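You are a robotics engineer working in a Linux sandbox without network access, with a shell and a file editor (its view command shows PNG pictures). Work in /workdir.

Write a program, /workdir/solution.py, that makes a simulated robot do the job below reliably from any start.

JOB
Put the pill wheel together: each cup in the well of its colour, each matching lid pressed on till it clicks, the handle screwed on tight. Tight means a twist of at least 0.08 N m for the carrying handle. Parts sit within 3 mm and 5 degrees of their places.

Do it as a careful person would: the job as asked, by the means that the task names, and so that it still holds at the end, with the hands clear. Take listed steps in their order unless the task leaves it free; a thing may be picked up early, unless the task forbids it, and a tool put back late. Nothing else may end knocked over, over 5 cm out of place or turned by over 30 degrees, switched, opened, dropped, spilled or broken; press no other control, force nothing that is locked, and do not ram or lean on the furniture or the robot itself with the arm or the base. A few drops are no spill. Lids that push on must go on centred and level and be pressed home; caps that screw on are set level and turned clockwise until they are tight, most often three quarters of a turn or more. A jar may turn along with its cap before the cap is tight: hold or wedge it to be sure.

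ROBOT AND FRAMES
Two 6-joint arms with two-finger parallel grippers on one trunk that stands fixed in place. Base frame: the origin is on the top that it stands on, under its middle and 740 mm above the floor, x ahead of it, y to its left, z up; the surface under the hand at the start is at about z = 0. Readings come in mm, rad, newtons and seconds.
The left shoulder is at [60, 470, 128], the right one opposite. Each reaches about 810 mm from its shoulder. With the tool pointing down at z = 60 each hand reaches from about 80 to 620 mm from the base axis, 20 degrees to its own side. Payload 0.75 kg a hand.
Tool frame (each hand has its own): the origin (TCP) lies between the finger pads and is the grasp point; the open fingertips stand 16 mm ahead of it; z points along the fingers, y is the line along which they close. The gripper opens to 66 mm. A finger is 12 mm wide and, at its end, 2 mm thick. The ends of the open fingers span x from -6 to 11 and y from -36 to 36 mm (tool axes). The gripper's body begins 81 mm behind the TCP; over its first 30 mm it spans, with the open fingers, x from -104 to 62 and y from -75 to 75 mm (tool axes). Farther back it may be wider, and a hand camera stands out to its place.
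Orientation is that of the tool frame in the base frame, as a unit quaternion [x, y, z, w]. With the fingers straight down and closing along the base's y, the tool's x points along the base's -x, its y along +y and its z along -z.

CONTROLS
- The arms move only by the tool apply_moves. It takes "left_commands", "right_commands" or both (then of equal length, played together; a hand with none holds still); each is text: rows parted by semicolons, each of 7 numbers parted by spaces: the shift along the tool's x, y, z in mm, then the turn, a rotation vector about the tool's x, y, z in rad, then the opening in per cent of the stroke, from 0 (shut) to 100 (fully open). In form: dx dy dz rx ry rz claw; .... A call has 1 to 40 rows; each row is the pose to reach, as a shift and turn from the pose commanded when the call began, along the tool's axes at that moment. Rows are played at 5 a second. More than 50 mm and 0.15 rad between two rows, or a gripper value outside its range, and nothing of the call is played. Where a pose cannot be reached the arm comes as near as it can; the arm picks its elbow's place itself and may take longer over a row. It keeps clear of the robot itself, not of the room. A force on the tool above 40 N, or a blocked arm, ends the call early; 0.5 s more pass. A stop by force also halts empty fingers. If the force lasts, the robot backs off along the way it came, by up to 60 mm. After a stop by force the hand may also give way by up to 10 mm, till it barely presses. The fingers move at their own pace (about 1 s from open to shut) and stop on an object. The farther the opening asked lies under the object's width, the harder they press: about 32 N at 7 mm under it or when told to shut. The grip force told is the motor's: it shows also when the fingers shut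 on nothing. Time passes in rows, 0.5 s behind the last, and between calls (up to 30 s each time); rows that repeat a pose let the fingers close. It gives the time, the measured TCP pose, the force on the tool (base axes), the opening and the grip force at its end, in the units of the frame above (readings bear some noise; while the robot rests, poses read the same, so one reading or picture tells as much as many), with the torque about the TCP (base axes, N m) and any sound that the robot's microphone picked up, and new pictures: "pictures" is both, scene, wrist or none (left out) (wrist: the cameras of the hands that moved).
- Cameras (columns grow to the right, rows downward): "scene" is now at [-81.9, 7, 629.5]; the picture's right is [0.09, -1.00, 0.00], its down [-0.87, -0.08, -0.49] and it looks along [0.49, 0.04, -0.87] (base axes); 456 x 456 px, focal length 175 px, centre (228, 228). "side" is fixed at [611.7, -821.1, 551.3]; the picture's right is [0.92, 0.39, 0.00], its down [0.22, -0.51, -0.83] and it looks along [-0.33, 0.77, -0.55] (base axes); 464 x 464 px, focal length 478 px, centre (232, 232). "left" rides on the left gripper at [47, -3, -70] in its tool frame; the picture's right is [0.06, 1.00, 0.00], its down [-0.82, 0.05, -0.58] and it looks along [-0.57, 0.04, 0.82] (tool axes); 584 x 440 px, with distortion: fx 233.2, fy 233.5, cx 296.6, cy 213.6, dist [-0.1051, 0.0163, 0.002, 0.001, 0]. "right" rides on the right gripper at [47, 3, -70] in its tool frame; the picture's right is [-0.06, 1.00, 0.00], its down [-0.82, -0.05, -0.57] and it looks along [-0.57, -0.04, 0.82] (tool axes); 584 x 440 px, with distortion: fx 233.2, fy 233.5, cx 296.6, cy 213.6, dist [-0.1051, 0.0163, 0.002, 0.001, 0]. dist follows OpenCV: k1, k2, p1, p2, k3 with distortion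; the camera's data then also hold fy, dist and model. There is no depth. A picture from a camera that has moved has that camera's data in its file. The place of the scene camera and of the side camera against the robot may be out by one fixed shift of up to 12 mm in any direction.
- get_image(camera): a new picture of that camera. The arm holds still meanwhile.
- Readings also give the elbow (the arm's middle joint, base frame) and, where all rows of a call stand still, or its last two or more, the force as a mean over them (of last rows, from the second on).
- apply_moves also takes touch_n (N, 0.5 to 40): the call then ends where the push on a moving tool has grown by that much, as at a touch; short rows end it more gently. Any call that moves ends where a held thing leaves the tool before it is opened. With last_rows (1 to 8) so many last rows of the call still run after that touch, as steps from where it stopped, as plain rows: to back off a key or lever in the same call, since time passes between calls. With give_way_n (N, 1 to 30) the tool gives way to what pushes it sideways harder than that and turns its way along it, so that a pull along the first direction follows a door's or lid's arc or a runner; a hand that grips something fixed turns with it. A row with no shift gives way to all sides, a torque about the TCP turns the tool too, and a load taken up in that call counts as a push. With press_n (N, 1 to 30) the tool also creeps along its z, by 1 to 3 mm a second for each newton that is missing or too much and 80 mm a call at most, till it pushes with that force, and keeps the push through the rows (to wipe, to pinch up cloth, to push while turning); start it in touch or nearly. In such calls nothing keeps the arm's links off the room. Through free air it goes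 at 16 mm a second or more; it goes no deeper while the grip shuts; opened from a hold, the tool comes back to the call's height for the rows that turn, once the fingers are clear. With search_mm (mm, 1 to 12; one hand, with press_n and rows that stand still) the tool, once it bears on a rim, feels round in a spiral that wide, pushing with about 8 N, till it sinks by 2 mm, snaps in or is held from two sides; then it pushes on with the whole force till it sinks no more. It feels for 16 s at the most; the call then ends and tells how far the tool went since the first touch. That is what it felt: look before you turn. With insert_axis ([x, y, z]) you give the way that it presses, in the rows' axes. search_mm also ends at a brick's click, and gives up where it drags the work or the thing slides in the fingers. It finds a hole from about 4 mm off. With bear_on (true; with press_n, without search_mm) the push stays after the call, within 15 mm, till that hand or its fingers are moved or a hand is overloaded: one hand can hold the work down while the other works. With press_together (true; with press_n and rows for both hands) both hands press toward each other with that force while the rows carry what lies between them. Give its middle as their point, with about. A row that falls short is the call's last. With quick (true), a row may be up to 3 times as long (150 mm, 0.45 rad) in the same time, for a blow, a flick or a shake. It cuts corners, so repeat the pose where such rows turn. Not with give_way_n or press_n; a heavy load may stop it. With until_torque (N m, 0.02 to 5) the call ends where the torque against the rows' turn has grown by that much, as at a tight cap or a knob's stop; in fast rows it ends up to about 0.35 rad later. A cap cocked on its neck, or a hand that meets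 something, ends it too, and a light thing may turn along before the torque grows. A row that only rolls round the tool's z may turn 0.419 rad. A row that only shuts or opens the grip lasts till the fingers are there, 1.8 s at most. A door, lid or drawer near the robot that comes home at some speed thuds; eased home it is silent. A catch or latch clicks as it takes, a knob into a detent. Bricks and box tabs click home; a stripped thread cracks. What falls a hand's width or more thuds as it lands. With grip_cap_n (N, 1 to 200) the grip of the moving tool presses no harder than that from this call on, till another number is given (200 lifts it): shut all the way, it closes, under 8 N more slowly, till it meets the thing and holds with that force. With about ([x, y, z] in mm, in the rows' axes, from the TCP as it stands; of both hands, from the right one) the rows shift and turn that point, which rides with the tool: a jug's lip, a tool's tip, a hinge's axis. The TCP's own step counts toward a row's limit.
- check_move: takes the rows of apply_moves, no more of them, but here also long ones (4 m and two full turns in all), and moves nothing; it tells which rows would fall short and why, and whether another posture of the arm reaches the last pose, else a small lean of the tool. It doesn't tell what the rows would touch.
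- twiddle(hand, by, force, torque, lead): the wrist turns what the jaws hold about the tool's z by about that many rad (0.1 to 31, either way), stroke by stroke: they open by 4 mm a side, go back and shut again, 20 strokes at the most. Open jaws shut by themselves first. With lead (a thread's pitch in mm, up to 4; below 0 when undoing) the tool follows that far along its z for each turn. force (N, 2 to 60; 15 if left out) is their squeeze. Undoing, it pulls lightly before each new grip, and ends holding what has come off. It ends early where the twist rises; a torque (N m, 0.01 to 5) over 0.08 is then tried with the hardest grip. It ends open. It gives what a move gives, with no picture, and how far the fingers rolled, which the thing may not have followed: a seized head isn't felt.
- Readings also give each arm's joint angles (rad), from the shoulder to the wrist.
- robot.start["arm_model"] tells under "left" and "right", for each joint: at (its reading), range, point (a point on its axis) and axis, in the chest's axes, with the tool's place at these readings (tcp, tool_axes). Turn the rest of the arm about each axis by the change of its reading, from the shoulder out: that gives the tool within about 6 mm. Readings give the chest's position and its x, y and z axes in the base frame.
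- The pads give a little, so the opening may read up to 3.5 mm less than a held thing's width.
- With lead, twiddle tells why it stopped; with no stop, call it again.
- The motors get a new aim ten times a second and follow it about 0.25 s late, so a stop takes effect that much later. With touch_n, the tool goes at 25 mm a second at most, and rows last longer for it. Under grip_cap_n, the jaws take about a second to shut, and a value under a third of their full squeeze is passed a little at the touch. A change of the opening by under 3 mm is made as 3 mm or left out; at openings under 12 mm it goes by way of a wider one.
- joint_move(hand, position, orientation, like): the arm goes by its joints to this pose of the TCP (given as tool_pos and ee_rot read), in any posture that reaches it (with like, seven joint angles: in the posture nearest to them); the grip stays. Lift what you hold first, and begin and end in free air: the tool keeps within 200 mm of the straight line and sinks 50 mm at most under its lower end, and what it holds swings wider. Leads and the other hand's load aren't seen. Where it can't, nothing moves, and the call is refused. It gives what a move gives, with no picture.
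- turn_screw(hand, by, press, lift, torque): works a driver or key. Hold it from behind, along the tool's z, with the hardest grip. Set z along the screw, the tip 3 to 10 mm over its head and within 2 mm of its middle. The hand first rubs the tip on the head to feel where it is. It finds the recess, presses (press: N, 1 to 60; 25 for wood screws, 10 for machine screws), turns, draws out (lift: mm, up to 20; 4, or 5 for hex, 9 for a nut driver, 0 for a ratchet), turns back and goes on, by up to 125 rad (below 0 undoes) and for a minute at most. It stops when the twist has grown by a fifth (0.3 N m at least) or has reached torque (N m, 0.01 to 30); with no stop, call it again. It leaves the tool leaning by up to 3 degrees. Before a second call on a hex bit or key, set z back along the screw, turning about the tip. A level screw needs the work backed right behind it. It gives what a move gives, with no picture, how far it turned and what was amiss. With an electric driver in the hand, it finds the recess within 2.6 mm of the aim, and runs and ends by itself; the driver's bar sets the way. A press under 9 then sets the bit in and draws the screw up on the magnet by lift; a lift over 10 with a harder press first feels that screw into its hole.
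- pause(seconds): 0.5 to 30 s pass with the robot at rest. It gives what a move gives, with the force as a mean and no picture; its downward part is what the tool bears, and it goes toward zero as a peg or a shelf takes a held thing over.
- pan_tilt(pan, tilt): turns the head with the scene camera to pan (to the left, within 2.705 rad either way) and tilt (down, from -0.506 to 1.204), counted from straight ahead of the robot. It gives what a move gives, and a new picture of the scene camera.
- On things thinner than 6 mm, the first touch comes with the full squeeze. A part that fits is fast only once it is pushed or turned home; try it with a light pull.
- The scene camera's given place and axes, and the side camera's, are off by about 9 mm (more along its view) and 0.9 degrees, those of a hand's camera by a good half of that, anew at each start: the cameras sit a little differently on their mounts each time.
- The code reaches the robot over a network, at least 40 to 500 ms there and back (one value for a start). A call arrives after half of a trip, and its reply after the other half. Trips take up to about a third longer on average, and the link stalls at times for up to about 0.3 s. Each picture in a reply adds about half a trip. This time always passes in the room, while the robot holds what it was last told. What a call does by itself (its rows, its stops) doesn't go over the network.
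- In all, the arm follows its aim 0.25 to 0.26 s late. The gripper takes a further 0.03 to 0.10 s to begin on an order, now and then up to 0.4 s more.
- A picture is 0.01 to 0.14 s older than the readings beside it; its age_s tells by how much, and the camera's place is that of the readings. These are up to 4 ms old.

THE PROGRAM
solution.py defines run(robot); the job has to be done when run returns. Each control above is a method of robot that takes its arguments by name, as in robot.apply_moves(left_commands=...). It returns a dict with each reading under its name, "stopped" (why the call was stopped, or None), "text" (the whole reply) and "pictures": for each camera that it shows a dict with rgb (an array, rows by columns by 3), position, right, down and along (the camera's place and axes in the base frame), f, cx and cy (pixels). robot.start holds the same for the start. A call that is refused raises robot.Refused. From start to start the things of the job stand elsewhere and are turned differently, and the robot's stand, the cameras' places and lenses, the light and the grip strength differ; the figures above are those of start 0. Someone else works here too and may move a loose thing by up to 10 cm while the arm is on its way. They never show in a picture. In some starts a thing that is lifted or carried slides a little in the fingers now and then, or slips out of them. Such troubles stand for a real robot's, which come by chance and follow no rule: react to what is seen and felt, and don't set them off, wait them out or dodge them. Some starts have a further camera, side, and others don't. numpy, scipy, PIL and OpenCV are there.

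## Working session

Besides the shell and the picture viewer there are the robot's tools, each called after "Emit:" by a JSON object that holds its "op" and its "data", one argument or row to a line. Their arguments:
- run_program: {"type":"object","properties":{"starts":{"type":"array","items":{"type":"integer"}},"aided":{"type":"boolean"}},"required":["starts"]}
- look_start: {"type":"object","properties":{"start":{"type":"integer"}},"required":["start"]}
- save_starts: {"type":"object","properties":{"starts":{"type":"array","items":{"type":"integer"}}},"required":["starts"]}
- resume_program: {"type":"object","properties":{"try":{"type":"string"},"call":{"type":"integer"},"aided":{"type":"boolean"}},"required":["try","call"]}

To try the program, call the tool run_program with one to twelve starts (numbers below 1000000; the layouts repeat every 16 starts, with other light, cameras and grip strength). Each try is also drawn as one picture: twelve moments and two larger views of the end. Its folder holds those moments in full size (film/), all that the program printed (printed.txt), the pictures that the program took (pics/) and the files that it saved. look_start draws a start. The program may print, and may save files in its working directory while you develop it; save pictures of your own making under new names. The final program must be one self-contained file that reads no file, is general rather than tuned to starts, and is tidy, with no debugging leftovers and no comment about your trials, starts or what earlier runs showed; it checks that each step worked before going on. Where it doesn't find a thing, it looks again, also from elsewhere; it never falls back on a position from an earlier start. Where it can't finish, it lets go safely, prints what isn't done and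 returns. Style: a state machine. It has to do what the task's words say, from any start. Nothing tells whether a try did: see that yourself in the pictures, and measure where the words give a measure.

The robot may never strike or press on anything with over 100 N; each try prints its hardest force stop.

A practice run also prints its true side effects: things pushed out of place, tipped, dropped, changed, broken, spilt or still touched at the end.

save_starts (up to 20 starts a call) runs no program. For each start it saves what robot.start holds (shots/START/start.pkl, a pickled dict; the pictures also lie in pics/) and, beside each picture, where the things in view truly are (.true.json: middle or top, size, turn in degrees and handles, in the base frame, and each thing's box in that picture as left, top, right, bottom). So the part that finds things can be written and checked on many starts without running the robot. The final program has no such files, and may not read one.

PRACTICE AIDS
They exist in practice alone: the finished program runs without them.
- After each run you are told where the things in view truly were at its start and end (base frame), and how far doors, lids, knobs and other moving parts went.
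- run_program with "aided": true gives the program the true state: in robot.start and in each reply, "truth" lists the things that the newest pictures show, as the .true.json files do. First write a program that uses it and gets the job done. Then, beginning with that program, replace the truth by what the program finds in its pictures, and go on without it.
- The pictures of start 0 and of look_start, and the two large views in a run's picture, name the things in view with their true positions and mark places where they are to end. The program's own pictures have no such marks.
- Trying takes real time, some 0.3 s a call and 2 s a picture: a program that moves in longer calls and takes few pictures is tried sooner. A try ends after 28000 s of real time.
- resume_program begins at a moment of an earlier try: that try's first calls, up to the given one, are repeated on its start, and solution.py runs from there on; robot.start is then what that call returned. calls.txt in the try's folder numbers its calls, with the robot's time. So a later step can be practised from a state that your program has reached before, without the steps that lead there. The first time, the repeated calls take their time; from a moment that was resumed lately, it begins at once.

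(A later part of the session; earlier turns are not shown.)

```bash
cd /workdir && cat src/c_arm.py src/d_table.py
```

```text
# ---------------------------------------------------------------- arms

def forward(joints):
    """The tool's pose from the shoulder."""
    waist, shoulder, elbow, twist, pitch, roll = joints
    return (about_z(waist) @ about_y(shoulder + ELBOW_CRANK) @ pose(UP * UPPER_ARM)
            @ about_y(elbow - ELBOW_CRANK) @ pose(UP * FOREARM)
            @ about_z(twist) @ about_y(pitch) @ pose(UP * HAND) @ about_z(roll))


def joints_for(tool):
    """The joint angles for a tool pose given from the shoulder; the elbow stays up."""
    wrist = tool[:3, 3] - HAND * tool[:3, 2]
    cosine = (wrist @ wrist - UPPER_ARM ** 2 - FOREARM ** 2) / (2 * UPPER_ARM * FOREARM)
    bend = np.arccos(np.clip(cosine, -1, 1))
    lean = np.arctan2(norm(wrist[:2]), wrist[2]) - np.arctan2(FOREARM * np.sin(bend),
                                                              UPPER_ARM + FOREARM * np.cos(bend))
    rest = (about_z(bearing(wrist)) @ about_y(lean + bend))[:3, :3].T @ tool[:3, :3]
    return np.array([bearing(wrist), lean - ELBOW_CRANK, bend + ELBOW_CRANK, bearing(rest[:, 2]),
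                     np.arccos(np.clip(rest[2, 2], -1, 1)), np.arctan2(rest[2, 1], -rest[2, 0])])


class Interrupted(Exception):
    """A move ended early: by force, because a held thing was lost, or for lack of reach."""


class Arm:
    """One arm, moved by joint angles so that the play of each joint can be allowed for."""

    def __init__(self, robot, name):
        self.robot, self.name = robot, name
        start = robot.start
        self.shoulder = pose(np.add(start["arm_model"][name]["point"][1], start["chest position"]))
        side = -1 if name == "left" else 1
        self.mirror = np.array([side, 1, 1, side, 1, side])
        self.errors = np.zeros(12)
        self.learned_lag = np.zeros((2, 6))
        self.wanted_opening, self.clicked = STROKE, False
        self.read(start)
        self.aim, self.aim_known = self.joints.copy(), False
        self.mount = inverse(self.stated(self.joints)) @ Picture.stated_frame(start["pictures"][name])

    def stated(self, joints):
        return self.shoulder @ forward(joints)

    def tool(self, errors=None):
        """Where the fingers truly are."""
        return self.stated(self.joints + (self.errors if errors is None else errors)[:6])

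    def camera(self, errors=None):
        errors = self.errors if errors is None else errors
        return self.tool(errors) @ nudge(errors[6:]) @ self.mount

    def solve(self, tool):
        """The joint readings at which the fingers truly have this pose."""
        return joints_for(inverse(self.shoulder) @ tool) - self.errors[:6]

    def read(self, reply):
        """Takes in a reply; the finely read tool pose sharpens the coarsely read joints."""
        value = lambda key: np.array(reply[f"{self.name}_{key}"], float)
        joints = value("joint angles")[REAL_JOINTS] * self.mirror
        tool = inverse(pose(value("tool_pos"), Rotation.from_quat(value("ee_rot")).as_matrix()))
        misfit = lambda d: np.r_[step_of(tool @ self.stated(joints + d)) / ([0.1] * 3 + [1e-3] * 3), d / 6e-4]
        self.joints = joints - np.linalg.lstsq(derivative(misfit, 6), misfit(np.zeros(6)), rcond=None)[0]
        self.opening = float(value("gripper_width"))
        self.force, self.torque, self.reply = value("contact_force"), value("torque"), reply
        self.clicked |= "snap" in str(reply.get("heard"))

    def lag(self, joints, rising):
        """How far each joint comes to rest from its command, by the way that it moved."""
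        load = (norm(forward(joints)[:2, 3]) - 300) / 240
        usual = np.array([[2, 30 + 20 * load, 10 + 3 * load, 2, 5, 3],
                          [-2, -1 + 7 * load, -2 + 2 * load, -2, -3, -3]]) / 1000 + self.learned_lag
        return np.where(rising, usual[1], usual[0])

    def jump(self, joints):
        """Goes to these joint angles by an absolute command, which also makes the command known."""
        tool = self.stated(joints)
        reply = self.robot.joint_move(hand=self.name, position=tool[:3, 3].tolist(),
                                      orientation=Rotation.from_matrix(tool[:3, :3]).as_quat().tolist(),
                                      like=np.insert(joints * self.mirror, 2, 0.0).tolist())
        self.read(reply)
        self.aim, self.aim_known = joints.copy(), not reply["stopped"]

    def play(self, commands, look=False, **options):
        """Sends joint commands as rows. Returns why the robot stopped, if it did."""
        for first in range(0, len(commands), 40):
            rows = commands[first:first + 40]
            origin, claw = inverse(self.stated(self.aim)), 100 * self.wanted_opening / STROKE
            text = ";".join(" ".join(f"{value:.5f}" for value in [*step_of(origin @ self.stated(row)), claw])
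                            for row in rows)
            pictures = "wrist" if look and first + 40 >= len(commands) else "none"
            reply = self.robot.apply_moves(**{f"{self.name}_commands": text}, pictures=pictures, **options)
            self.read(reply)
            self.aim = rows[-1]
            stopped = reply["stopped"] or ("out of reach" if "out of reach" in reply["text"] else None)
            if stopped:
                self.aim, self.aim_known = self.joints.copy(), False
                return stopped
        return None

    def drive(self, commands, look=False):
        """Sends joint commands that have to be played to their end."""
        stopped = self.play(commands, look)
        if stopped:
            raise Interrupted(stopped)

    def rows(self, start, end, pace, eased=True):
        """Joint commands from start to end, none more than pace (mm) from the one before."""
        count = 1
        while True:
            shares = np.linspace(0, 1, count + 1)
            shares = 1 - (1 - shares) ** 1.5 if eased else shares
            path = start + shares[:, None] * (end - start)
            frames = [self.stated(joints) for joints in path]
            steps = np.array([step_of(inverse(a) @ b) for a, b in zip(frames, frames[1:])])
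            excess = max(norm(steps[:, :3]).max() / pace, norm(steps[:, 3:]).max() / 0.14)
            if excess <= 1:
                return list(path[1:])
            count = max(count + 1, int(count * excess))

    def go(self, *goals, pace=40.0, look=False, free=True):
        """Moves through goals given as joint readings. In free air it learns the joints' lag."""
        commands, at, aim = [], self.joints, self.aim
        for goal in goals:
            rising, slight = goal > at, np.abs(goal - at) < SLIGHT_TURN
            taut = np.where(slight, aim, at - self.lag(at, rising))
            end = np.where(slight, aim + goal - at, goal - self.lag(goal, rising))
            commands += self.rows(aim, taut, 45.0, eased=False) + self.rows(taut, end, pace)
            before, at, aim = at, goal, end
        self.drive(commands + [aim], look)
        if free:
            moved = np.where(rising, 1, -1) * (self.joints - before) > 2 * SLIGHT_TURN
            surprise = (self.joints - self.aim - self.lag(self.joints, rising)).clip(-0.01, 0.01)
            self.learned_lag[rising.astype(int), np.arange(6)] += 0.25 * surprise * moved

    def reach(self, tool, **options):
        self.go(self.solve(tool), **options)

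    def creep(self, shift):
        """Moves the command on by a small shift, whether or not the tool has kept up."""
        change = self.solve(pose(shift) @ self.tool()) - self.joints
        self.drive(self.rows(self.aim, self.aim + change, 1.5, eased=False))

    def rock(self):
        """Circles the fingers a little, from the wrist alone so that the push stays as it is."""
        swings = [[0, 0, 0, 0.03 * np.cos(a), 0.015 * np.sin(a), 0] for a in np.arange(12) * np.pi / 4]
        self.drive([*(self.aim + swings), self.aim])

    def follow(self, tools, newtons, **options):
        """Passes through close-set poses while pressing down. Returns why it stopped, if it did."""
        commands, at, lead = [], self.joints, self.aim - self.joints
        for joints in map(self.solve, tools):
            lead = np.clip(lead + 5 * (joints - at), -self.lag(joints, False), -self.lag(joints, True))
            commands += self.rows(commands[-1] if commands else self.aim,
                                  joints + lead + self.push(newtons, joints), 30.0, eased=False)
            at = joints
        return self.play(commands, **options)

    def set_fingers(self, opening, squeeze=200, look=False):
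        self.wanted_opening = float(np.clip(opening, 0, STROKE))
        self.play([self.aim] * 4, look, grip_cap_n=squeeze)

    @staticmethod
    def push(newtons, joints):
        """The change of the joint commands that presses straight down with this force."""
        sinking = derivative(lambda d: -forward(joints + d)[2, 3], 6) / 1000
        return newtons * sinking / STIFFNESS

    def picture(self):
        """The hand camera's picture of the present moment."""
        pictures = self.reply.get("pictures") or {}
        if self.name not in pictures:
            pictures = self.robot.get_image(camera=self.name)["pictures"]
        picture = Picture(pictures[self.name], self.camera())
        picture.hide_fingers(self.tool(), self.opening)
        return picture


def hand_attitude(heading, lean):
    """Fingers down, the camera behind as seen along heading, the fingertips leaning ahead."""
    return about_z(heading) @ about_y(np.pi - lean)


class Tracker:
    """A Kalman filter over the errors of both arms and the place of the wheel."""

    WHEEL = np.s_[24:27]
    LOCAL = spread(0.4, 0.4, 0.004, 0.004)

    def __init__(self, arms):
        self.state = np.zeros(27)
        joints, mount = [0.03, 0.012, 0.012, 0.04, 0.035, 0.02], [7, 7, 7, 0.012, 0.012, 0.012]
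        self.covariance = np.diag(np.square((joints + mount) * 2 + [1, 1, 0.01]))
        self.slots = {arm: np.s_[12 * index:12 * index + 12] for index, arm in enumerate(arms)}
        for arm, slot in self.slots.items():
            arm.errors = self.state[slot]

    def wheel(self, state=None):
        x, y, yaw = (self.state if state is None else state)[self.WHEEL]
        return pose([x, y, 0]) @ about_z(yaw)

    def place_wheel(self, frame):
        self.state[self.WHEEL] = *frame[:2, 3], bearing(frame[:, 0])
        self.loosen_wheel(30, 0.2)

    def loosen_wheel(self, shift, turn):
        self.covariance[self.WHEEL, self.WHEEL] += np.diag(np.square([shift, shift, turn]))

    def update(self, slope, prior, step, covariance):
        """Takes over what a fit made of a prediction with this slope and prior."""
        gain = self.covariance @ slope.T @ np.linalg.inv(prior)
        self.state += gain @ step
        self.covariance += gain @ (covariance - prior) @ gain.T

    def see_fingers(self, arm):
        """Finds how the camera sits on the hand."""
        picture = arm.picture()
        picture.hidden[:] = 0
        fit = fit_fingers(picture, arm.tool(), arm.opening)
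        if fit.support > 0.6:
            mount = np.arange(27)[self.slots[arm]][6:]
            self.state[mount] = step_of(inverse(fit.frame) @ nudge(self.state[mount]))
            self.covariance[np.ix_(mount, mount)] = 4 * fit.covariance + spread(0.3, 0.3, 0.002, 0.002)
        return fit.support > 0.6

    def prediction(self, arm):
        """How the wheel would seem displaced by each error, and the covariance of that."""
        back = inverse(self.wheel()) @ arm.camera()

        def displacement(change):
            state = self.state + change
            return step_of(back @ inverse(arm.camera(state[self.slots[arm]])) @ self.wheel(state))

        slope = derivative(displacement, 27)
        return slope, slope @ self.covariance @ slope.T + self.LOCAL

    def see_wheel(self, arm, picture, bodies, reaches=(12, 6, 3, 2)):
        """Fits the wheel near its expected place. Returns the fit, or None where it isn't there."""
        for loose in (False, True):
            picture.frame = arm.camera()
            slope, prior = self.prediction(arm)
            fit = fit_outline(picture, self.wheel(), prior, bodies, reaches, PLATE_RIM)
            if fit.support < 0.5 or fit.count < 60:
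                return None
            step = step_of(inverse(self.wheel()) @ fit.frame)
            if loose or step @ np.linalg.solve(prior, step) < 25:
                break
            self.loosen_wheel(10, 0.1)
        unmodelled = 0.03 * norm(step[:3]) + 3 * norm(step[3:])
        self.update(slope, prior, step, fit.covariance + unmodelled ** 2 * spread(1, 1, 0.005, 0.005))
        seen = inverse(picture.frame) @ fit.frame
        picture.frame = arm.camera()
        return fit._replace(frame=picture.frame @ seen)

    def recentre(self, arm, frame):
        """Starts the next fit from a rough sighting of the wheel."""
        level = [0, 1, 5]
        step = step_of(inverse(self.wheel()) @ frame)[level]
        slope, prior = self.prediction(arm)
        if step @ np.linalg.solve((prior + spread(6, 0, 0, 0.05))[np.ix_(level, level)], step) > 12:
            self.place_wheel(frame)
        else:
            prior = prior[np.ix_(level, level)]
            self.update(slope[level], prior, step, prior)

# ---------------------------------------------------------------- the table

def middle_of(part, frame):
    return carry(frame, UP * HEIGHT[part.kind] / 2)


class Table:
    """What is known of the things on the table."""

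    def __init__(self, tracker):
        self.tracker = tracker
        self.loose = {}
        self.fitted = set()
        self.sheets = []
        self.mirages = []

    def seat(self, part, wheel=None):
        return (self.tracker.wheel() if wheel is None else wheel) @ pose(seat_of(part))

    def obstacles(self, but=None):
        """Upright cylinders as rows of x, y, radius and height, without one part and its well."""
        rows = list(ROBOT_BODY) + [(*self.tracker.wheel()[:2, 3], PLATE_RADIUS, PLATE_TOP)]
        for part in PARTS:
            kind = part.kind
            if part in self.fitted and part.colour != getattr(but, "colour", None):
                foot = self.seat(part)[:3, 3]
                rows.append((*foot[:2], RADIUS[kind], foot[2] + HEIGHT[kind]))
            elif part in self.loose and part != but:
                frame = self.loose[part]
                top = carry(frame, lathe(PROFILES[kind]))[:, 2].max()
                rows += [(*carry(frame, UP * HEIGHT[kind] * share)[:2], RADIUS[kind], top) for share in (0.15, 0.5, 0.85)]
        for outline in self.sheets:
            front = outline[:, 0].min()
            rows += [(front + back, y, 30, height) for back, height in ((25, 70), (70, 150), (115, 260))
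                     for y in np.arange(outline[:, 1].min(), outline[:, 1].max() + 20, 40)]
        return np.array(rows)

    def shows(self, picture, wheel, part):
        """How much of what only this part would cover in the wheel has its colour; NaN if unseen."""
        others = np.max([body_mask(picture, wheel, body) for body in wheel_bodies(self.fitted - {part})], axis=0)
        own = body_mask(picture, self.seat(part, wheel), body_of(part))
        telling = cv2.erode(own & ~others & (picture.hidden == 0), np.ones((3, 3), np.uint8)) > 0
        return np.mean(picture.classes[telling] == part.colour) if telling.sum() > 25 else np.nan

    def hide_wells(self, picture, wheel=None):
        """Hides the wells with what they hold, against which no outline can be trusted."""
        wheel = self.tracker.wheel() if wheel is None else wheel
        for colour, well in enumerate(WELLS):
            top = max([RING_TOP] + [seat_of(part)[2] + HEIGHT[part.kind] for part in self.fitted if part.colour == colour])
            picture.cover(carry(wheel, np.vstack([circle(RING_OUTER + 1.5, z, well) for z in (PLATE_TOP, top + 1)])))

    def hide_known(self, picture):
        """Hides the wheel and the sheet, whose colours could be taken for loose parts."""
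        wheel = self.tracker.wheel()
        slack = 0.015 * norm(picture.frame[:3, 3] - wheel[:3, 3])
        shapes = [lathe(((PLATE_RADIUS + slack, 0), (PLATE_RADIUS + slack, RING_TOP)))]
        shapes += [lathe([(RADIUS[part.kind] + slack, z) for z in (0, HEIGHT[part.kind] + slack)], seat_of(part))
                   for part in self.fitted]
        for shape in shapes:
            picture.cover(carry(wheel, shape))
        for outline in self.sheets:
            picture.cover(np.c_[outline, np.zeros(len(outline))])

    def note(self, picture, around=None):
        """Updates the places of the loose parts in a head picture, or in a hand picture round a spot.

        Returns the parts that it found.
        """
        self.hide_known(picture)
        seen = set()
        for colour in (*range(7), IVORY):
            wanted = [part for part in PARTS if part.colour == colour and part not in self.fitted]
            readings = [[self.reading(picture, blob, part, around) for part in wanted]
                        for blob in (blobs(picture, colour) if wanted else ())]
            scores = np.array([[score for score, _ in row] for row in readings]).reshape(len(readings), len(wanted))
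            for row, column in zip(*linear_sum_assignment(scores, maximize=True)):
                if scores[row, column] > 0:
                    self.loose[wanted[column]] = readings[row][column][1]
                    seen.add(wanted[column])
        return seen

    def reading(self, picture, blob, part, around):
        """How well a blob passes for a part (zero if not at all), and the part's pose if so."""
        close, spot = around is not None, picture.on_level(centroid(blob), 15.0)
        moved = norm((spot - middle_of(part, self.loose[part]))[:2]) if part in self.loose else 0.0
        if not on_table(spot) or (close and (norm((spot - around)[:2]) > 170 or moved > 170)):
            return 0.0, None
        overlap, frame = match_part(picture, blob, part, may_lie=close or part == HANDLE)
        least = (0.7 if part == HANDLE else 0.8) if close else 0.5
        brighter = np.log(np.median(picture.value[blob > 0]) / picture.level).clip(-0.6, 0.6)
        score = overlap + 0.5 * plain_around(picture, blob) + 0.3 * brighter * (-1 if part.kind == "cup" else 1)
        if close:
            score += 0.15 * (moved < 35)
        else:
            score -= 0.3 * (spot[0] > 640 or abs(spot[1]) > 600)
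            score -= 0.6 * any(other == part and norm((spot - place)[:2]) < 35 for other, place in self.mirages)
        return max(score - 0.7, 0.0) * (overlap > least), frame
```

```bash
cd /workdir && cat src/e_plan.py
```

```text
# ---------------------------------------------------------------- planning

Move = namedtuple("Move", "cost arm grip spin spot")  # the spot is None for a move into the wheel
Stroke = namedtuple("Stroke", "cost arm tool angle")

GRASP_HEIGHT = {"cup": 27.0, "lid": 8.0, "handle": 68.0}
CARRY_HEIGHT = 70.0
WIDE = 58.0
UPRIGHT_LEANS = (0.0, 0.15, 0.3, 0.42, 0.54, 0.65, -0.15, -0.3)
RIGHTING_LEANS = np.array([0.87, 1.05, 1.25, -0.7, -0.85, -1.0])
SIDEWAYS_LEANS = np.array([1.57, 1.27, 1.87, -1.57, -1.27, -1.87])
UPRIGHT = [np.eye(4)]
FULL_TURN = np.linspace(0, 2 * np.pi, 24, endpoint=False)


def hand_points(opening):
    """Points on the fingers, the gripper's body, the camera and the wrist, in the tool frame."""
    sections = ((16, -2, 9, 3), (4, -7, 11, 8), (-10, -12, 14, 14), (-22, -16, 16, 20), (-46, -25, 29, 23))
    fingers = [(x, side * (opening / 2 + y), z) for z, low, high, thick in sections
               for x in (low, high) for y in (0, thick) for side in (-1, 1)]
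    body = [(x, y, z) for x in np.linspace(-104, 62, 7) for y in np.linspace(-75, 75, 7) for z in (-81, -111)]
    camera = [(x, y, -62) for x in (35, 62) for y in (-15, 15)]
    return np.vstack([fingers, body, camera, circle(55, -150, count=8), circle(55, -210, count=8)])


def clearance(points, obstacles):
    gaps = np.hypot(points[:, :1] - obstacles[:, 0], points[:, 1:2] - obstacles[:, 1]) - obstacles[:, 2]
    return np.maximum(gaps, points[:, 2:] - obstacles[:, 3]).min()


def grip_of(kind, lean):
    """A part's pose in the tool frame, where the fingers lean by this much against its axis."""
    on_roll_axis = kind == "handle" and lean == 0
    pad = (FINGERTIP - 4 * UP) * [not on_roll_axis, 1, 1]
    return inverse(pose(UP * GRASP_HEIGHT[kind]) @ hand_attitude(0, lean) @ pose(-pad))


def on_side(kind):
    return [lying(kind, 0) @ about_z(spin) for spin in (0, np.pi)]


def hover(tool, height):
    """A pose this much higher than the tool's, and drawn back a little along the fingers."""
    back = tool @ pose(-35 * UP)
    return raised(back, height - (back - tool)[2, 3])


def turned_about(axis, angle, tool):
    return pose(axis[:3, 3]) @ about_z(angle) @ pose(-axis[:3, 3]) @ tool


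def strain(arm, tool, least_bend):
    """How awkward a pose is for an arm; infinite where it can't be held well."""
    waist, shoulder, elbow, twist, pitch, roll = arm.solve(tool)
    bend = elbow - ELBOW_CRANK
    if not (least_bend < bend < 2.7 and 0.3 < pitch < 2.1 and -1.7 < shoulder < 1.15
            and abs(twist) < 2.0 and max(abs(waist), abs(roll)) < 2.9):
        return np.inf
    return (max(1 - bend, 0) / 0.2) ** 2 + (max(0.7 - pitch, 0) / 0.2) ** 2 + (twist / 0.6) ** 2 + (roll / 2.5) ** 2


class Planner:
    """Chooses the arm, the grip and the hand's poses for the next move of one part."""

    def __init__(self, arms, table, part, failures):
        self.arms, self.table, self.part, self.failures = arms, table, part, failures
        self.obstacles = table.obstacles(but=part)
        self.hands = {opening: hand_points(opening) for opening in (WIDE, 2 * RADIUS[part.kind] + 12)}

    def cost(self, arm, tool, rise, wide=False):
        """Of working at a pose that is approached from this high above."""
        total = strain(arm, tool, 0.66)
        if total == np.inf or max(strain(arm, high, 0.47) for high in (raised(tool, rise), hover(tool, rise))) == np.inf:
            return np.inf
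        hand = self.hands[WIDE if wide else 2 * RADIUS[self.part.kind] + 12]
        points = carry(tool, hand)
        gap = min(clearance(np.vstack([points, carry(hover(tool, rise), hand)]), self.obstacles),
                  points[hand[:, 2] < -50, 2].min())
        if gap < 1 or points[:, 2].min() < 0.8:
            return np.inf
        again = sum(other is arm and alike(failed, tool, 30, 0.3) for other, failed in self.failures)
        return total + (max(14 - gap, 0) / 3) ** 2 + (tool[2, 1] / 0.1) ** 2 + 3 * again

    def costs(self, arm, tools, rise, wide=False, travel=0.0):
        return np.array([self.cost(arm, tool, rise, wide) + travel * min(norm(arm.solve(tool) - arm.joints), 3)
                         for tool in tools])

    def placing(self, arm, grip, spot, travel=0.0):
        """The cost and the tool's pose for putting the held part on a spot or into the wheel."""
        if spot is None and self.part == HANDLE:
            stroke = self.stroke(arm, grip, CARRY_HEIGHT - PLATE_TOP)
            return stroke.cost, stroke.tool
        frame = self.table.seat(self.part) if spot is None else spot
        middle = pose(middle_of(self.part, frame))
        tools = [turned_about(middle, yaw, frame @ inverse(grip)) for yaw in FULL_TURN]
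        costs = self.costs(arm, tools, CARRY_HEIGHT - frame[2, 3] * (spot is None), travel=travel)
        if frame[2, 2] < 0.7:  # a lying part is most easily stood up with its top toward the arm
            way = min((other.shoulder[:3, 3] - frame[:3, 3] for other in self.arms), key=norm)
            costs += (wrap(bearing(frame[:, 2]) + FULL_TURN - bearing(way)) / 0.5) ** 2
        return costs.min(), tools[costs.argmin()]

    def stroke(self, arm, grip, rise):
        """The longest clockwise turn that an arm can give the handle on its stud."""
        seat = self.table.seat(HANDLE)[:3, 3]
        step = 0.2
        headings = bearing(seat - arm.shoulder[:3, 3]) + np.arange(2.8, -2.9, -step)
        tools = [pose(seat) @ about_z(heading) @ inverse(grip) for heading in headings]
        costs = np.array([self.cost(arm, tool, rise) for tool in tools] + [np.inf])
        lengths = [np.argmax(costs[first:] > 15) for first in range(len(tools))]
        first = int(np.argmax(lengths))
        angle = step * (lengths[first] - 1)
        if angle < 0.7:
            return Stroke(np.inf, arm, None, 0.0)
        return Stroke(costs[first:first + lengths[first]].mean() + 20 / angle, arm, tools[first], angle)

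    def best_stroke(self):
        strokes = [self.stroke(arm, grip_of("handle", lean), 35) for arm in self.arms for lean in UPRIGHT_LEANS[:6]]
        return min(strokes, key=lambda stroke: stroke.cost + 1.5 * (norm(stroke.arm.joints - PARKED) < 0.15))

    def spots(self, arm, near, count=8):
        """Free places on the table that suit this arm and the one that is to finish the part."""
        seat = self.table.seat(self.part)[:3, 3]
        finisher = min(self.arms, key=lambda other: norm(other.shoulder[:3, 3] - seat) - 40 * (other is arm))
        grid = table_grid((290, 0), 450, 30.0).reshape(-1, 2)
        grid = grid[(grid[:, 0] > 70) & (grid[:, 0] < 540)]
        x, y, radius, height = self.obstacles.T
        free = (np.hypot(grid[:, :1] - x, grid[:, 1:] - y) - radius - 0.25 * (height.clip(60, 260) - 60)).min(1)
        costs = (np.maximum(80 - free, 0) / 15) ** 2 + norm(grid - near[:2]) / 150
        for user in (arm, finisher):
            distance = norm(grid - user.shoulder[:2, 3])
            costs += (np.maximum(distance - 440, 0) / 70) ** 2 + (np.maximum(330 - distance, 0) / 40) ** 2
        costs[free < HEIGHT[self.part.kind] / 2 + 32] = np.inf
        while count and costs.min() < np.inf:
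            place = grid[costs.argmin()]
            yield costs.min(), np.r_[place, 0]
            costs[norm(grid - place) < 50] = np.inf
            count -= 1

    def best_spot(self, arm, grip, near, rests):
        """The cost and the part's pose for laying it down in one of these attitudes."""
        options = [(cost + self.placing(arm, grip, pose(place) @ rest)[0], pose(place) @ rest)
                   for cost, place in self.spots(arm, near) for rest in rests]
        return min(options, key=lambda option: option[0], default=(np.inf, None))

    def move(self, frame):
        """The best move for the part: into the wheel if it can be, else a step toward that."""
        kind = self.part.kind
        if frame[2, 2] > 0.7:
            stages = (UPRIGHT_LEANS, 0.0, None), (UPRIGHT_LEANS, 0.0, UPRIGHT)
        elif frame[2, 2] > -0.7:
            stages = (RIGHTING_LEANS, 0.9, UPRIGHT), (SIDEWAYS_LEANS, 1.6, on_side(kind))
        else:
            stages = ((np.pi - RIGHTING_LEANS, 2.3, on_side(kind)),)
        best = Move(np.inf, None, None, None, None)
        for detour, (leans, natural, rests) in zip((0, 25), stages):
            for lean in leans:
                for arm in self.arms:
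                    grip = grip_of(kind, lean)
                    tools = [frame @ about_z(spin) @ inverse(grip) for spin in FULL_TURN]
                    costs = self.costs(arm, tools, CARRY_HEIGHT, wide=True, travel=1.5)
                    cost = costs.min() + detour + ((abs(wrap(lean)) - natural) / 0.35) ** 2
                    if cost < best.cost:
                        more, spot = ((self.placing(arm, grip, None)[0], None) if rests is None
                                      else self.best_spot(arm, grip, frame[:3, 3], rests))
                        if cost + more < best.cost:
                            best = Move(cost + more, arm, grip, FULL_TURN[costs.argmin()], spot)
            if best.cost < 30:
                break
        return best if best.arm else None


def route(arm, goal, obstacles, points):
    """Joint waypoints to a goal, with a detour where the straight way comes too near something."""
    def gap(joints):
        body = carry(arm.stated(joints + arm.errors[:6]), points)
        return min(clearance(body, obstacles), body[:, 2].min())

    def narrowest(way):
        legs = zip([arm.joints] + way, way)
        return min(gap(joints) for start, end in legs for joints in np.linspace(start, end, 14))

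    def drawn_in(joints, share):
        return joints + share * (PARKED - joints) * [0, 1, 1, 1, 1, 0]

    start, middle = arm.joints, (arm.joints + goal) / 2
    ways = [[goal], [drawn_in(middle, 0.2), goal], [drawn_in(middle, 0.45), goal],
            [np.r_[start[:5], goal[5]], goal], [np.r_[goal[:5], start[5]], goal]]
    ways += [[drawn_in(start, share), drawn_in(goal, share), goal] for share in (0.25, 0.5, 1.0)]
    enough, gaps = min(gap(start) - 2, gap(goal) - 2, 14), []
    for way in ways:
        gaps.append(narrowest(way))
        if gaps[-1] >= enough:
            break
    return ways[int(np.argmax(gaps))]
```

```bash
cd /workdir && sed -n 1,330p src/f_job.py
```

```text
# ---------------------------------------------------------------- the job

SQUEEZE = {"cup": 20, "lid": 200, "handle": 200}
ENTRY = {"cup": RING_TOP - PLATE_TOP, "lid": HEIGHT["cup"] - LID_SEAT, "handle": STUD_TOP - PLATE_TOP}
SEATED = {"cup": 5.0, "lid": 4.5, "handle": 7.5}  # how far above home a part may rest once it is in
BEARING = 5.0  # N as read, which is more than the joints' friction shows in free air
SNUG, TIGHT = 0.085, 0.25  # N m as read; the second leaves the needed 0.08 beyond the joints' friction
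VIEW_HEIGHT = 63.0
MOST_TRIES = 10


def name_of(part):
    return "handle" if part == HANDLE else f"{COLOURS[part.colour]} {part.kind}"


def resting_prior(frame):
    """How uncertain the pose of a part is that rests on something level."""
    turn = np.kron(np.eye(2), frame[:3, :3])
    prior = turn.T @ spread(5, 2.5, 0.01, 0.15) @ turn
    prior[5], prior[:, 5], prior[5, 5] = 0, 0, 1e-8
    return prior


def held_prior(grip, kind, slide, swing):
    """How a held part may move: it can slide between the fingers and swing about them."""
    lever = np.eye(6)
    lever[0, 4], lever[1, 3] = -GRASP_HEIGHT[kind], GRASP_HEIGHT[kind]
    sizes = [slide, slide / 5, slide, swing / 8, swing, swing / 8]
    motion = lever @ np.kron(np.eye(2), grip[:3, :3].T) * sizes
    return motion @ motion.T


def squared(grip, kind):
    """A grip after the pads have centred the part and turned its axis into their plane."""
    point, axis = carry(grip, UP * GRASP_HEIGHT[kind]), grip[:3, 2]
    return pose(point * [1, 0, 1], rotation(np.cross(axis, axis * [1, 0, 1]))) @ pose(-point) @ grip


class Job:
    """The state machine. Each state does one step, checks it and returns the next state."""

    def __init__(self, robot):
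        self.robot = robot
        self.arms = [Arm(robot, name) for name in ("left", "right")]
        self.tracker = Tracker(self.arms)
        self.table = Table(self.tracker)
        self.head_shift = None
        self.tries, self.failures, self.troubles = Counter(), [], 0
        self.part = self.move = self.arm = self.grip = self.goal = self.taken_at = None
        self.held, self.stage = False, "cup"
        self.threaded, self.strokes, self.turned = False, 0, 0.0

    # -- helpers

    def planner(self):
        return Planner(self.arms, self.table, self.part, self.failures)

    def travel(self, arm, joints, look=False):
        """Takes an arm, with what it holds, through free air."""
        if not arm.aim_known:
            arm.jump(arm.joints)
        points = hand_points(max(arm.opening, arm.wanted_opening))
        if self.held and arm is self.arm:
            points = np.vstack([points, carry(self.grip, lathe(PROFILES[self.part.kind])[::6])])
        arm.go(*route(arm, joints, self.table.obstacles(), points), look=look)

    def park(self, but=None):
        for arm in self.arms:
            if arm is not but and norm(arm.joints - PARKED) > 0.15:
                self.travel(arm, PARKED)

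    def take_arm(self, arm):
        self.park(but=arm)
        self.arm = arm

    def head_picture(self, pan=0.0, tilt=1.05):
        picture = Picture(self.robot.pan_tilt(pan=pan, tilt=tilt)["pictures"]["scene"])
        if self.head_shift is not None:
            picture.frame = pose(self.head_shift) @ picture.frame
        return picture

    def spot_wheel(self):
        """Finds the wheel with the head camera. Returns the picture and the wheel's pose."""
        self.park()
        for pan, tilt in ((0.0, 1.05), (0.3, 0.9), (-0.3, 0.9)):
            picture = self.head_picture(pan, tilt)
            wheel, scores = search_wheel(picture, (300, 0), 300, self.table.fitted)
            if np.median(scores) > 0.15:
                return picture, wheel
        raise Interrupted("the wheel is not in sight")

    def sight_wheel(self, picture):
        """The wheel's pose as the hand camera sees it, or None."""
        arm, fitted = self.arm, self.table.fitted
        if self.threaded:
            picture.cover(carry(self.table.seat(HANDLE), padded("handle", 3)))
        fit = self.tracker.see_wheel(arm, picture, wheel_bodies(fitted))
        if fit is None:
            wheel, scores = search_wheel(picture, self.tracker.wheel()[:2, 3], 120, fitted)
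            if np.sum(scores > 0.3) >= 3:
                self.tracker.recentre(arm, wheel)
                fit = self.tracker.see_wheel(arm, picture, wheel_bodies(fitted), (20, 12, 6, 3, 2))
        return fit and fit.frame

    def view(self, spot, height, roll):
        """Takes the hand camera to where it looks down on a spot. Returns the picture, or None."""
        arm = self.arm
        way = spot - arm.shoulder[:3, 3]
        views = [pose(spot + UP * height) @ about_z(bearing(way)) @ pose([-back, 0, 0]) @ about_y(-0.25)
                 @ about_z(roll + turn) @ hand_attitude(0, 0) @ pose([-25, 0, 0])
                 for back in max(0.0, norm(way[:2]) - 560) + np.array([0, 25, 50]) for turn in (0, 0.4, -0.4)]
        obstacles, hand = self.table.obstacles(), hand_points(STROKE)
        for view in views:
            if strain(arm, view, 0.47) < np.inf and clearance(carry(view, hand), obstacles) > 25:
                arm.wanted_opening = STROKE
                self.travel(arm, arm.solve(view), look=True)
                return arm.picture()
        return None

    def view_wheel(self, height, roll):
        """Looks at the whole wheel. Returns the picture and the wheel's pose in it, or None."""
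        picture = self.view(self.tracker.wheel()[:3, 3], height, roll)
        return picture, picture and self.sight_wheel(picture)

    def nearest_arm(self, spot):
        return min(self.arms, key=lambda arm: norm(arm.shoulder[:3, 3] - spot))

    def measure_loose(self, *guesses):
        """Refines the pose of the part under the hand. Returns whether it is there."""
        part, picture = self.part, self.arm.picture()
        self.table.hide_wells(picture)
        fits = [fit_outline(picture, guess, resting_prior(guess), [body_of(part)], (14, 8, 4, 2, 2))
                for guess in (self.table.loose[part], *guesses)]
        fit = max(fits, key=lambda fit: fit.support * (fit.count >= 20))
        if fit.support < 0.55 or fit.count < 20:
            return False
        self.table.loose[part] = fit.frame
        return True

    def holds_part(self):
        return abs(self.arm.opening - 2 * RADIUS[self.part.kind] + 1.5) < 4

    def measure_held(self, wheel=None):
        """Checks how the part sits in the fingers; the less it is taken to have moved, the better."""
        arm, part, picture = self.arm, self.part, self.arm.picture()
        if not self.holds_part():
            raise Interrupted("the fingers have lost the part")
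        self.table.hide_wells(picture, wheel)
        frame, best = arm.tool() @ self.grip, 0.0
        for slide, swing, reaches, doubt in ((0.02, 0.001, (2,), 0.0), (2.5, 0.004, (6, 3, 2), 0.12),
                                             (5.0, 0.16, (6, 3, 2), 0.24), (5.0, 0.16, (24, 14, 8, 4, 2, 2), 0.28)):
            if best < 1 - doubt:
                prior = held_prior(inverse(arm.tool()) @ frame, part.kind, slide, swing)
                fit = fit_outline(picture, frame, prior, [body_of(part)], reaches)
                if not doubt or (fit.count >= 15 and fit.support - doubt > max(best, 0.45)):
                    best, self.grip = fit.support - doubt, inverse(arm.tool()) @ fit.frame

    def picture_past_part(self):
        """The hand camera's picture with the held part hidden."""
        picture = self.arm.picture()
        if self.held:
            picture.cover(carry(self.arm.tool() @ self.grip, padded(self.part.kind, 1)))
        return picture

    def aim_at_seat(self):
        """Looks at the wheel and the held part, and sets the goal anew. Returns how far it shifted."""
        wheel = self.sight_wheel(self.picture_past_part())
        if self.held:
            self.measure_held(wheel)
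        if wheel is None:
            return np.inf
        seat = self.table.seat(self.part, wheel)
        spin = bearing((inverse(seat) @ self.goal @ self.grip)[:, 0])
        before, self.goal = self.goal, seat @ about_z(spin) @ inverse(self.grip)
        return norm((self.goal - before)[:3, 3])

    def off_goal(self):
        """From where the held part's foot is to be, to where it is."""
        return ((self.arm.tool() - self.goal) @ self.grip)[:3, 3]

    def ease_down(self, entry=0.0, seated=0.0):
        """Lowers the part by feel, rocking it free where it catches on a rim. Returns whether it is in."""
        arm, rocks = self.arm, 0
        resting = np.clip(arm.force[2] + 2.5, BEARING, BEARING + 3)
        for _ in range(24):
            off = self.off_goal()
            if arm.force[2] < resting and off[2] > -6:
                arm.creep(np.r_[-0.5 * off[:2] * (off[2] > entry + 1), -2.5])
            elif seated < off[2] < entry + 2 and rocks < 3:
                arm.rock()
                rocks += 1
            else:
                break
        return self.off_goal()[2] < seated

    def push_home(self):
        """Pushes down, harder and harder, until there is a click."""
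        arm = self.arm
        rest, joints = arm.aim, arm.joints
        for newtons in np.arange(2.5, 45, 2.5):
            if arm.clicked or norm(arm.force) > 33 or arm.play([rest + arm.push(newtons, joints)] * 2):
                break
        arm.play(arm.rows(arm.aim, rest, 30))

    def raise_part(self):
        """Takes the held part straight up to where it is carried."""
        arm = self.arm
        lowest = carry(arm.tool() @ self.grip, lathe(PROFILES[self.part.kind]))[:, 2].min()
        arm.reach(raised(arm.tool(), max(CARRY_HEIGHT - lowest, 5)), pace=20, look=True, free=False)

    def let_go(self, rise, look=False):
        """Opens the fingers and takes the hand up and away."""
        arm = self.arm
        arm.set_fingers(2 * RADIUS[self.part.kind] + 12)
        self.held, tool = False, arm.tool()
        arm.go(arm.solve(raised(tool, 30)), arm.solve(hover(tool, rise)), pace=20, look=look)

    def failed(self, state):
        """Remembers where the hand was when a step failed, so that the next try differs."""
        self.failures.append((self.arm, self.goal))
        return state

    # -- getting to know the table

    def prepare(self):
        for arm in self.arms:
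            seen = self.tracker.see_fingers(arm)
            arm.jump(PARKED)
            if not seen:
                self.tracker.see_fingers(arm)
        return self.calibrate

    def calibrate(self):
        picture, wheel = self.spot_wheel()
        self.tracker.place_wheel(wheel)
        self.table.sheets = find_sheets(picture, wheel)
        for arm in self.arms:
            self.take_arm(arm)
            views = ((130, 0.0), (90, 1.6), (100, -1.2))
            if sum(self.view_wheel(*view)[1] is not None for view in views) < 2:
                raise Interrupted("the hand cameras don't find the wheel")
        picture, wheel = self.spot_wheel()
        shift = (self.tracker.wheel() - wheel)[:3, 3]
        if norm(shift) > 55:
            raise Interrupted("the wheel has been moved")
        self.head_shift = shift
        return self.survey

    def survey(self):
        picture, wheel = self.spot_wheel()
        moved = step_of(inverse(self.tracker.wheel()) @ wheel)
        if norm(moved[:2]) > 15 or abs(moved[5]) > 0.2:
            self.tracker.place_wheel(wheel)
        self.table.sheets = find_sheets(picture, wheel) or self.table.sheets
        self.table.note(picture)
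        return self.choose

    def choose(self):
        """Picks the next part; the wheel is inspected whenever one kind of part is done with."""
        fitted = self.table.fitted
        due = (part for part in PARTS if part not in fitted and self.tries[part] < MOST_TRIES
               and (part.kind != "lid" or Part("cup", part.colour) in fitted))
        self.part = part = next(due, None)
        if self.stage != (part and part.kind):
            self.stage = part and part.kind
            return self.inspect
        if part is None:
            return self.finish
        self.tries[part] += 1
        if part == HANDLE and self.threaded:
            return self.regrip
        return self.approach if part in self.table.loose else self.search

    def inspect(self):
        """Makes sure that each well still shows what was put there."""
        table = self.table
        self.take_arm(self.nearest_arm(self.tracker.wheel()[:3, 3]))
        unconfirmed = {part for part in table.fitted - {HANDLE}
                       if part.kind == "lid" or Part("lid", part.colour) not in table.fitted}
        missed = set()
        for view in ((140, 0.0), (150, 1.4), (150, -1.4)):
            picture, wheel = self.view_wheel(*view) if unconfirmed else (None, None)
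            if wheel is not None:
                shares = {part: table.shows(picture, wheel, part) for part in unconfirmed}
                unconfirmed -= {part for part in shares if shares[part] > 0.6}
                missed |= {part for part in shares if shares[part] < 0.3}
        table.fitted -= missed & unconfirmed
        return self.survey if missed & unconfirmed else self.choose

    def search(self):
        """Looks for a missing part from elsewhere: with the head, then with the hands."""
        self.park()
        for pan, tilt in ((0.0, 1.2), (0.6, 0.95), (-0.6, 0.95)):
            if self.part in self.table.note(self.head_picture(pan, tilt)):
                return self.approach
        for spot in ([x, y, 0.0] for y in (400, 130, -130, -400) for x in (220, 460)):
            self.take_arm(self.nearest_arm(spot))
            picture = self.view(np.array(spot), 190, 0.0)
            if picture and self.part in self.table.note(picture, spot):
                return self.approach
        self.tries[self.part] += 4
        return self.survey

    # -- taking a part

    def approach(self):
        """Takes a hand over the part and looks, until the part is where that hand expects it."""
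        part, table, looker = self.part, self.table, None
        for _ in range(3):
            frame = table.loose[part]
            self.move = self.planner().move(frame)
            if self.move is None:
                self.tries[part] += 2
                return self.survey
            arm = self.move.arm
            self.goal = frame @ about_z(self.move.spin) @ inverse(self.move.grip)
            if arm is looker and alike(hover(self.goal, VIEW_HEIGHT), arm.tool(), 40, 0.6):
                return self.grasp
            self.take_arm(arm)
            looker, arm.wanted_opening = arm, WIDE
            self.travel(arm, arm.solve(hover(self.goal, VIEW_HEIGHT)), look=True)
            noted = part in table.note(arm.picture(), middle_of(part, frame))
            if not self.measure_loose(frame) and not noted:
                table.mirages.append((part, middle_of(part, table.loose.pop(part))))
                return self.survey
        return self.choose

    def grasp(self):
        arm, part, move = self.arm, self.part, self.move
```

```bash
cd /workdir && sed -n 331,800p src/f_job.py
```

```text
        top = carry(self.table.loose[part], lathe(PROFILES[part.kind]))[:, 2].max()
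        above = top + 12 - carry(self.goal, FINGERTIP)[2]
        self.travel(arm, arm.solve(raised(self.goal, max(above, 45))))
        for height, pace in ((above, 15), (0, 8), (0, 4)):
            arm.reach(raised(self.goal, height), pace=pace, look=True, free=height > 0)
            if not self.measure_loose():
                return self.failed(self.back_off)
            self.goal = self.table.loose[part] @ about_z(move.spin) @ inverse(move.grip)
            if height == 0 and (np.abs((inverse(self.goal) @ arm.tool())[:3, 3]) < [2, 4, 2]).all():
                break
        arm.set_fingers(0, SQUEEZE[part.kind], look=True)
        if not self.holds_part():
            return self.failed(self.back_off)
        self.held, self.taken_at = True, arm.tool()
        self.grip = squared(inverse(arm.tool()) @ self.table.loose.pop(part), part.kind)
        self.measure_held()
        return self.lift

    def lift(self):
        self.raise_part()
        self.measure_held()
        return self.deliver if self.move.spot is None else self.carry_to_spot

    def back_off(self):
        """Opens the hand where it is and takes it up, clear of everything."""
        arm = self.arm
        if self.part:
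            arm.set_fingers(max(arm.opening, 2 * RADIUS[self.part.kind] + 12))
        self.held, tool = False, arm.tool()
        if tool[2, 3] < 150:
            arm.reach(hover(tool, max(85 - tool[2, 3], 35)), pace=15, free=False)
        return self.survey

    # -- putting it on the table

    def carry_to_spot(self):
        """Carries the part over a free spot, where the other hand or a better grip can take it."""
        arm, part, spot = self.arm, self.part, self.move.spot
        cost, self.goal = self.planner().placing(arm, self.grip, spot, travel=1.0)
        if cost == np.inf:
            return self.put_aside
        frame = self.goal @ self.grip
        self.travel(arm, arm.solve(hover(self.goal, CARRY_HEIGHT)), look=True)
        self.measure_held()
        self.table.note(self.picture_past_part(), spot[:3, 3])
        self.table.loose.pop(part, None)
        if clearance(carry(frame, lathe(PROFILES[part.kind])), self.table.obstacles()) < 15:
            return self.put_aside
        self.goal = frame @ inverse(self.grip)
        return self.set_down

    def put_aside(self):
        """Finds a spot for a held part that can't go where it was meant to, or else takes it back."""
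        arm, part = self.arm, self.part
        self.tries[part] += 1
        rests = UPRIGHT if (arm.tool() @ self.grip)[2, 2] > 0.7 else on_side(part.kind)
        cost, spot = self.planner().best_spot(arm, self.grip, arm.tool()[:3, 3], rests)
        if cost < np.inf and self.tries[part] <= MOST_TRIES + 2:
            self.move = self.move._replace(spot=spot)
            return self.carry_to_spot
        self.goal = self.taken_at
        self.travel(arm, arm.solve(raised(self.goal, CARRY_HEIGHT)))
        return self.set_down

    def set_down(self):
        arm = self.arm
        arm.go(arm.solve(raised(self.goal, 45)), arm.solve(raised(self.goal, 8)), pace=12)
        self.ease_down()
        self.table.loose[self.part] = self.goal @ self.grip
        self.let_go(CARRY_HEIGHT)
        return self.choose

    # -- putting it into the wheel

    def deliver(self):
        """Carries the part over its place in the wheel."""
        arm, rise = self.arm, CARRY_HEIGHT - seat_of(self.part)[2]
        for _ in range(4):
            cost, self.goal = self.planner().placing(arm, self.grip, None, travel=1.0)
            if cost == np.inf:
                break
            self.travel(arm, arm.solve(hover(self.goal, rise)), look=True)
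            shift = self.aim_at_seat()
            if shift < 15:
                return self.insert
            if shift == np.inf:
                self.tracker.place_wheel(self.spot_wheel()[1])
        return self.put_aside

    def insert(self):
        arm, kind = self.arm, self.part.kind
        entry, rise = ENTRY[kind], CARRY_HEIGHT - seat_of(self.part)[2]
        arm.clicked = False
        arm.reach(raised(self.goal, max(rise - 12, entry + 16)), pace=15)
        for _ in range(3):
            arm.reach(raised(self.goal, entry + 9), pace=10, look=True)
            if self.aim_at_seat() > 8:
                self.raise_part()
                self.tries[self.part] += 1
                return self.deliver if self.tries[self.part] < MOST_TRIES else self.put_aside
            arm.reach(raised(self.goal, entry + 4), pace=4)
            if self.ease_down(entry, SEATED[kind]):
                return {"cup": self.release, "lid": self.press, "handle": self.start_thread}[kind]
            arm.reach(raised(self.goal, entry + 16), pace=10, free=False)
        self.raise_part()
        return self.failed(self.put_aside)

    def press(self):
        self.push_home()
        return self.release

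    def release(self):
        """Lets the part go, and looks whether it has stayed in its place."""
        arm, part, table = self.arm, self.part, self.table
        self.let_go(CARRY_HEIGHT, look=True)
        table.fitted.add(part)
        picture = arm.picture()
        wheel = self.sight_wheel(picture)
        if wheel is not None and table.shows(picture, wheel, part) < 0.3:
            return self.inspect
        return self.tamp if part.kind == "lid" and not arm.clicked else self.choose

    def tamp(self):
        """Presses a lid that hasn't clicked with the shut fingertips; failing that, it is taken off again."""
        arm, part, table = self.arm, self.part, self.table
        table.fitted.discard(part)
        table.loose[part] = table.seat(part)
        self.grip = pose(FINGERTIP - carry(self.grip, UP * HEIGHT["lid"])) @ self.grip
        if self.aim_at_seat() < 40:
            arm.set_fingers(0)
            arm.go(arm.solve(raised(self.goal, 25)), arm.solve(raised(self.goal, 9)), pace=10)
            self.ease_down()
            self.push_home()
            arm.reach(hover(self.goal, 55), pace=15, free=False)
        if arm.clicked:
            table.fitted.add(part)
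            del table.loose[part]
        return self.choose

    # -- the handle

    def turned_by(self, angle):
        """The tool's pose after a further clockwise turn of the handle."""
        tool = self.arm.tool()
        return turned_about(tool @ self.grip @ pose(UP * GRASP_HEIGHT["handle"]), -angle, tool)

    def room_to_turn(self):
        arm, planner = self.arm, self.planner()
        angle, roll = 0.0, arm.joints[5]
        while angle < 5.6:
            ahead = self.turned_by(angle + 0.1)
            if planner.cost(arm, ahead, 35) > 25 or arm.solve(ahead)[5] < roll - 1:
                break
            angle, roll = angle + 0.1, arm.solve(ahead)[5]
        return angle

    def turn_handle(self, angle, **options):
        """Turns the handle clockwise, while pressing the wheel onto the table so that it stays put."""
        arm = self.arm
        angles = np.linspace(0, angle, 2 + int(abs(angle) / 0.08))
        path = [self.turned_by(share) for share in angles]
        stopped = arm.follow(path[1:], 6, **options)
        self.turned += angles[np.argmin([norm(arm.solve(tool) - arm.joints) for tool in path])]
        if stopped and "torque" not in stopped:
            raise Interrupted(stopped)

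    def start_thread(self):
        self.threaded, self.strokes, self.turned = True, 0, 0.0
        return self.screw

    def screw(self):
        """One stroke. Wherever the twist seems to rise, a small turn feels whether it truly does."""
        for _ in range(12):
            room = self.room_to_turn()
            if room < 0.15:
                break
            self.turn_handle(0.07)
            if self.arm.torque[2] > SNUG:
                return self.tighten
            self.turn_handle(room - 0.07, until_torque=0.07)
        return self.next_stroke

    def tighten(self):
        """Turns on in small steps until the twist is well over what is needed."""
        arm, slack = self.arm, 0
        start, joints = arm.aim + arm.push(3, arm.joints), arm.joints
        path = [self.turned_by(angle) for angle in np.arange(0, self.room_to_turn() + 0.1, 0.012)]
        for tool in path[:60]:
            arm.drive([start + arm.solve(tool) - joints] * 2)
            slack = slack + 1 if arm.torque[2] < SNUG else 0
            if slack == 4:
                break
            if arm.torque[2] > TIGHT:
                return self.back_out if self.strokes == 0 and self.turned < 3 else self.leave_handle
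        return self.screw

    def leave_handle(self):
        self.arm.creep(4 * UP)
        self.let_go(45)
        self.table.fitted.add(HANDLE)
        return self.choose

    def back_out(self):
        """The handle has jammed at the start of its thread: it is turned back and set on anew."""
        self.turn_handle(-self.turned - 0.15)
        self.threaded = False
        self.raise_part()
        return self.failed(self.put_aside)

    def next_stroke(self):
        self.arm.go(self.arm.joints, free=False)
        self.let_go(35)
        self.strokes += 1
        if self.turned > 45 or self.strokes > 40:
            self.tries[HANDLE] = MOST_TRIES
            return self.choose
        return self.regrip

    def regrip(self):
        """Takes hold of the handle on the wheel for the next stroke."""
        for _ in range(4):
            stroke = self.planner().best_stroke()
            if stroke.cost == np.inf:
                break
            arm = stroke.arm
            self.take_arm(arm)
            arm.wanted_opening = 2 * RADIUS["handle"] + 16
            self.goal, self.grip = stroke.tool, inverse(stroke.tool) @ self.table.seat(HANDLE)
            self.travel(arm, arm.solve(hover(self.goal, 35)), look=True)
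            shift = self.aim_at_seat()
            if shift == np.inf:
                break
            if shift < 15:
                arm.go(arm.solve(raised(self.goal, 24)), arm.solve(raised(self.goal, 2)), pace=8)
                arm.set_fingers(0, SQUEEZE["handle"])
                self.held = self.threaded = self.holds_part()
                return self.screw if self.held else self.back_off
        return self.survey

    # -- trouble and the end

    def recover(self):
        """After a move that ended early."""
        self.troubles += 1
        if self.troubles > 40:
            return None
        if self.troubles > 30:
            self.tries.update(dict.fromkeys(PARTS, MOST_TRIES))
        if self.head_shift is None:
            return self.calibrate
        if self.held and not self.threaded and self.holds_part():
            self.raise_part()
            return self.failed(self.put_aside)
        return self.failed(self.back_off) if self.goal is not None else self.back_off

    def finish(self):
        self.park()
        return None


def run(robot):
    job = Job(robot)
    state = job.prepare
    while state:
        try:
            state = state()
        except (Interrupted, robot.Refused) as trouble:
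            print(f"Interrupted in {state.__name__}: {trouble}")
            state = job.recover
    missing = [name_of(part) for part in PARTS if part not in job.table.fitted]
    print("Not done: " + ", ".join(missing) if missing else "The pill wheel is put together.")
```

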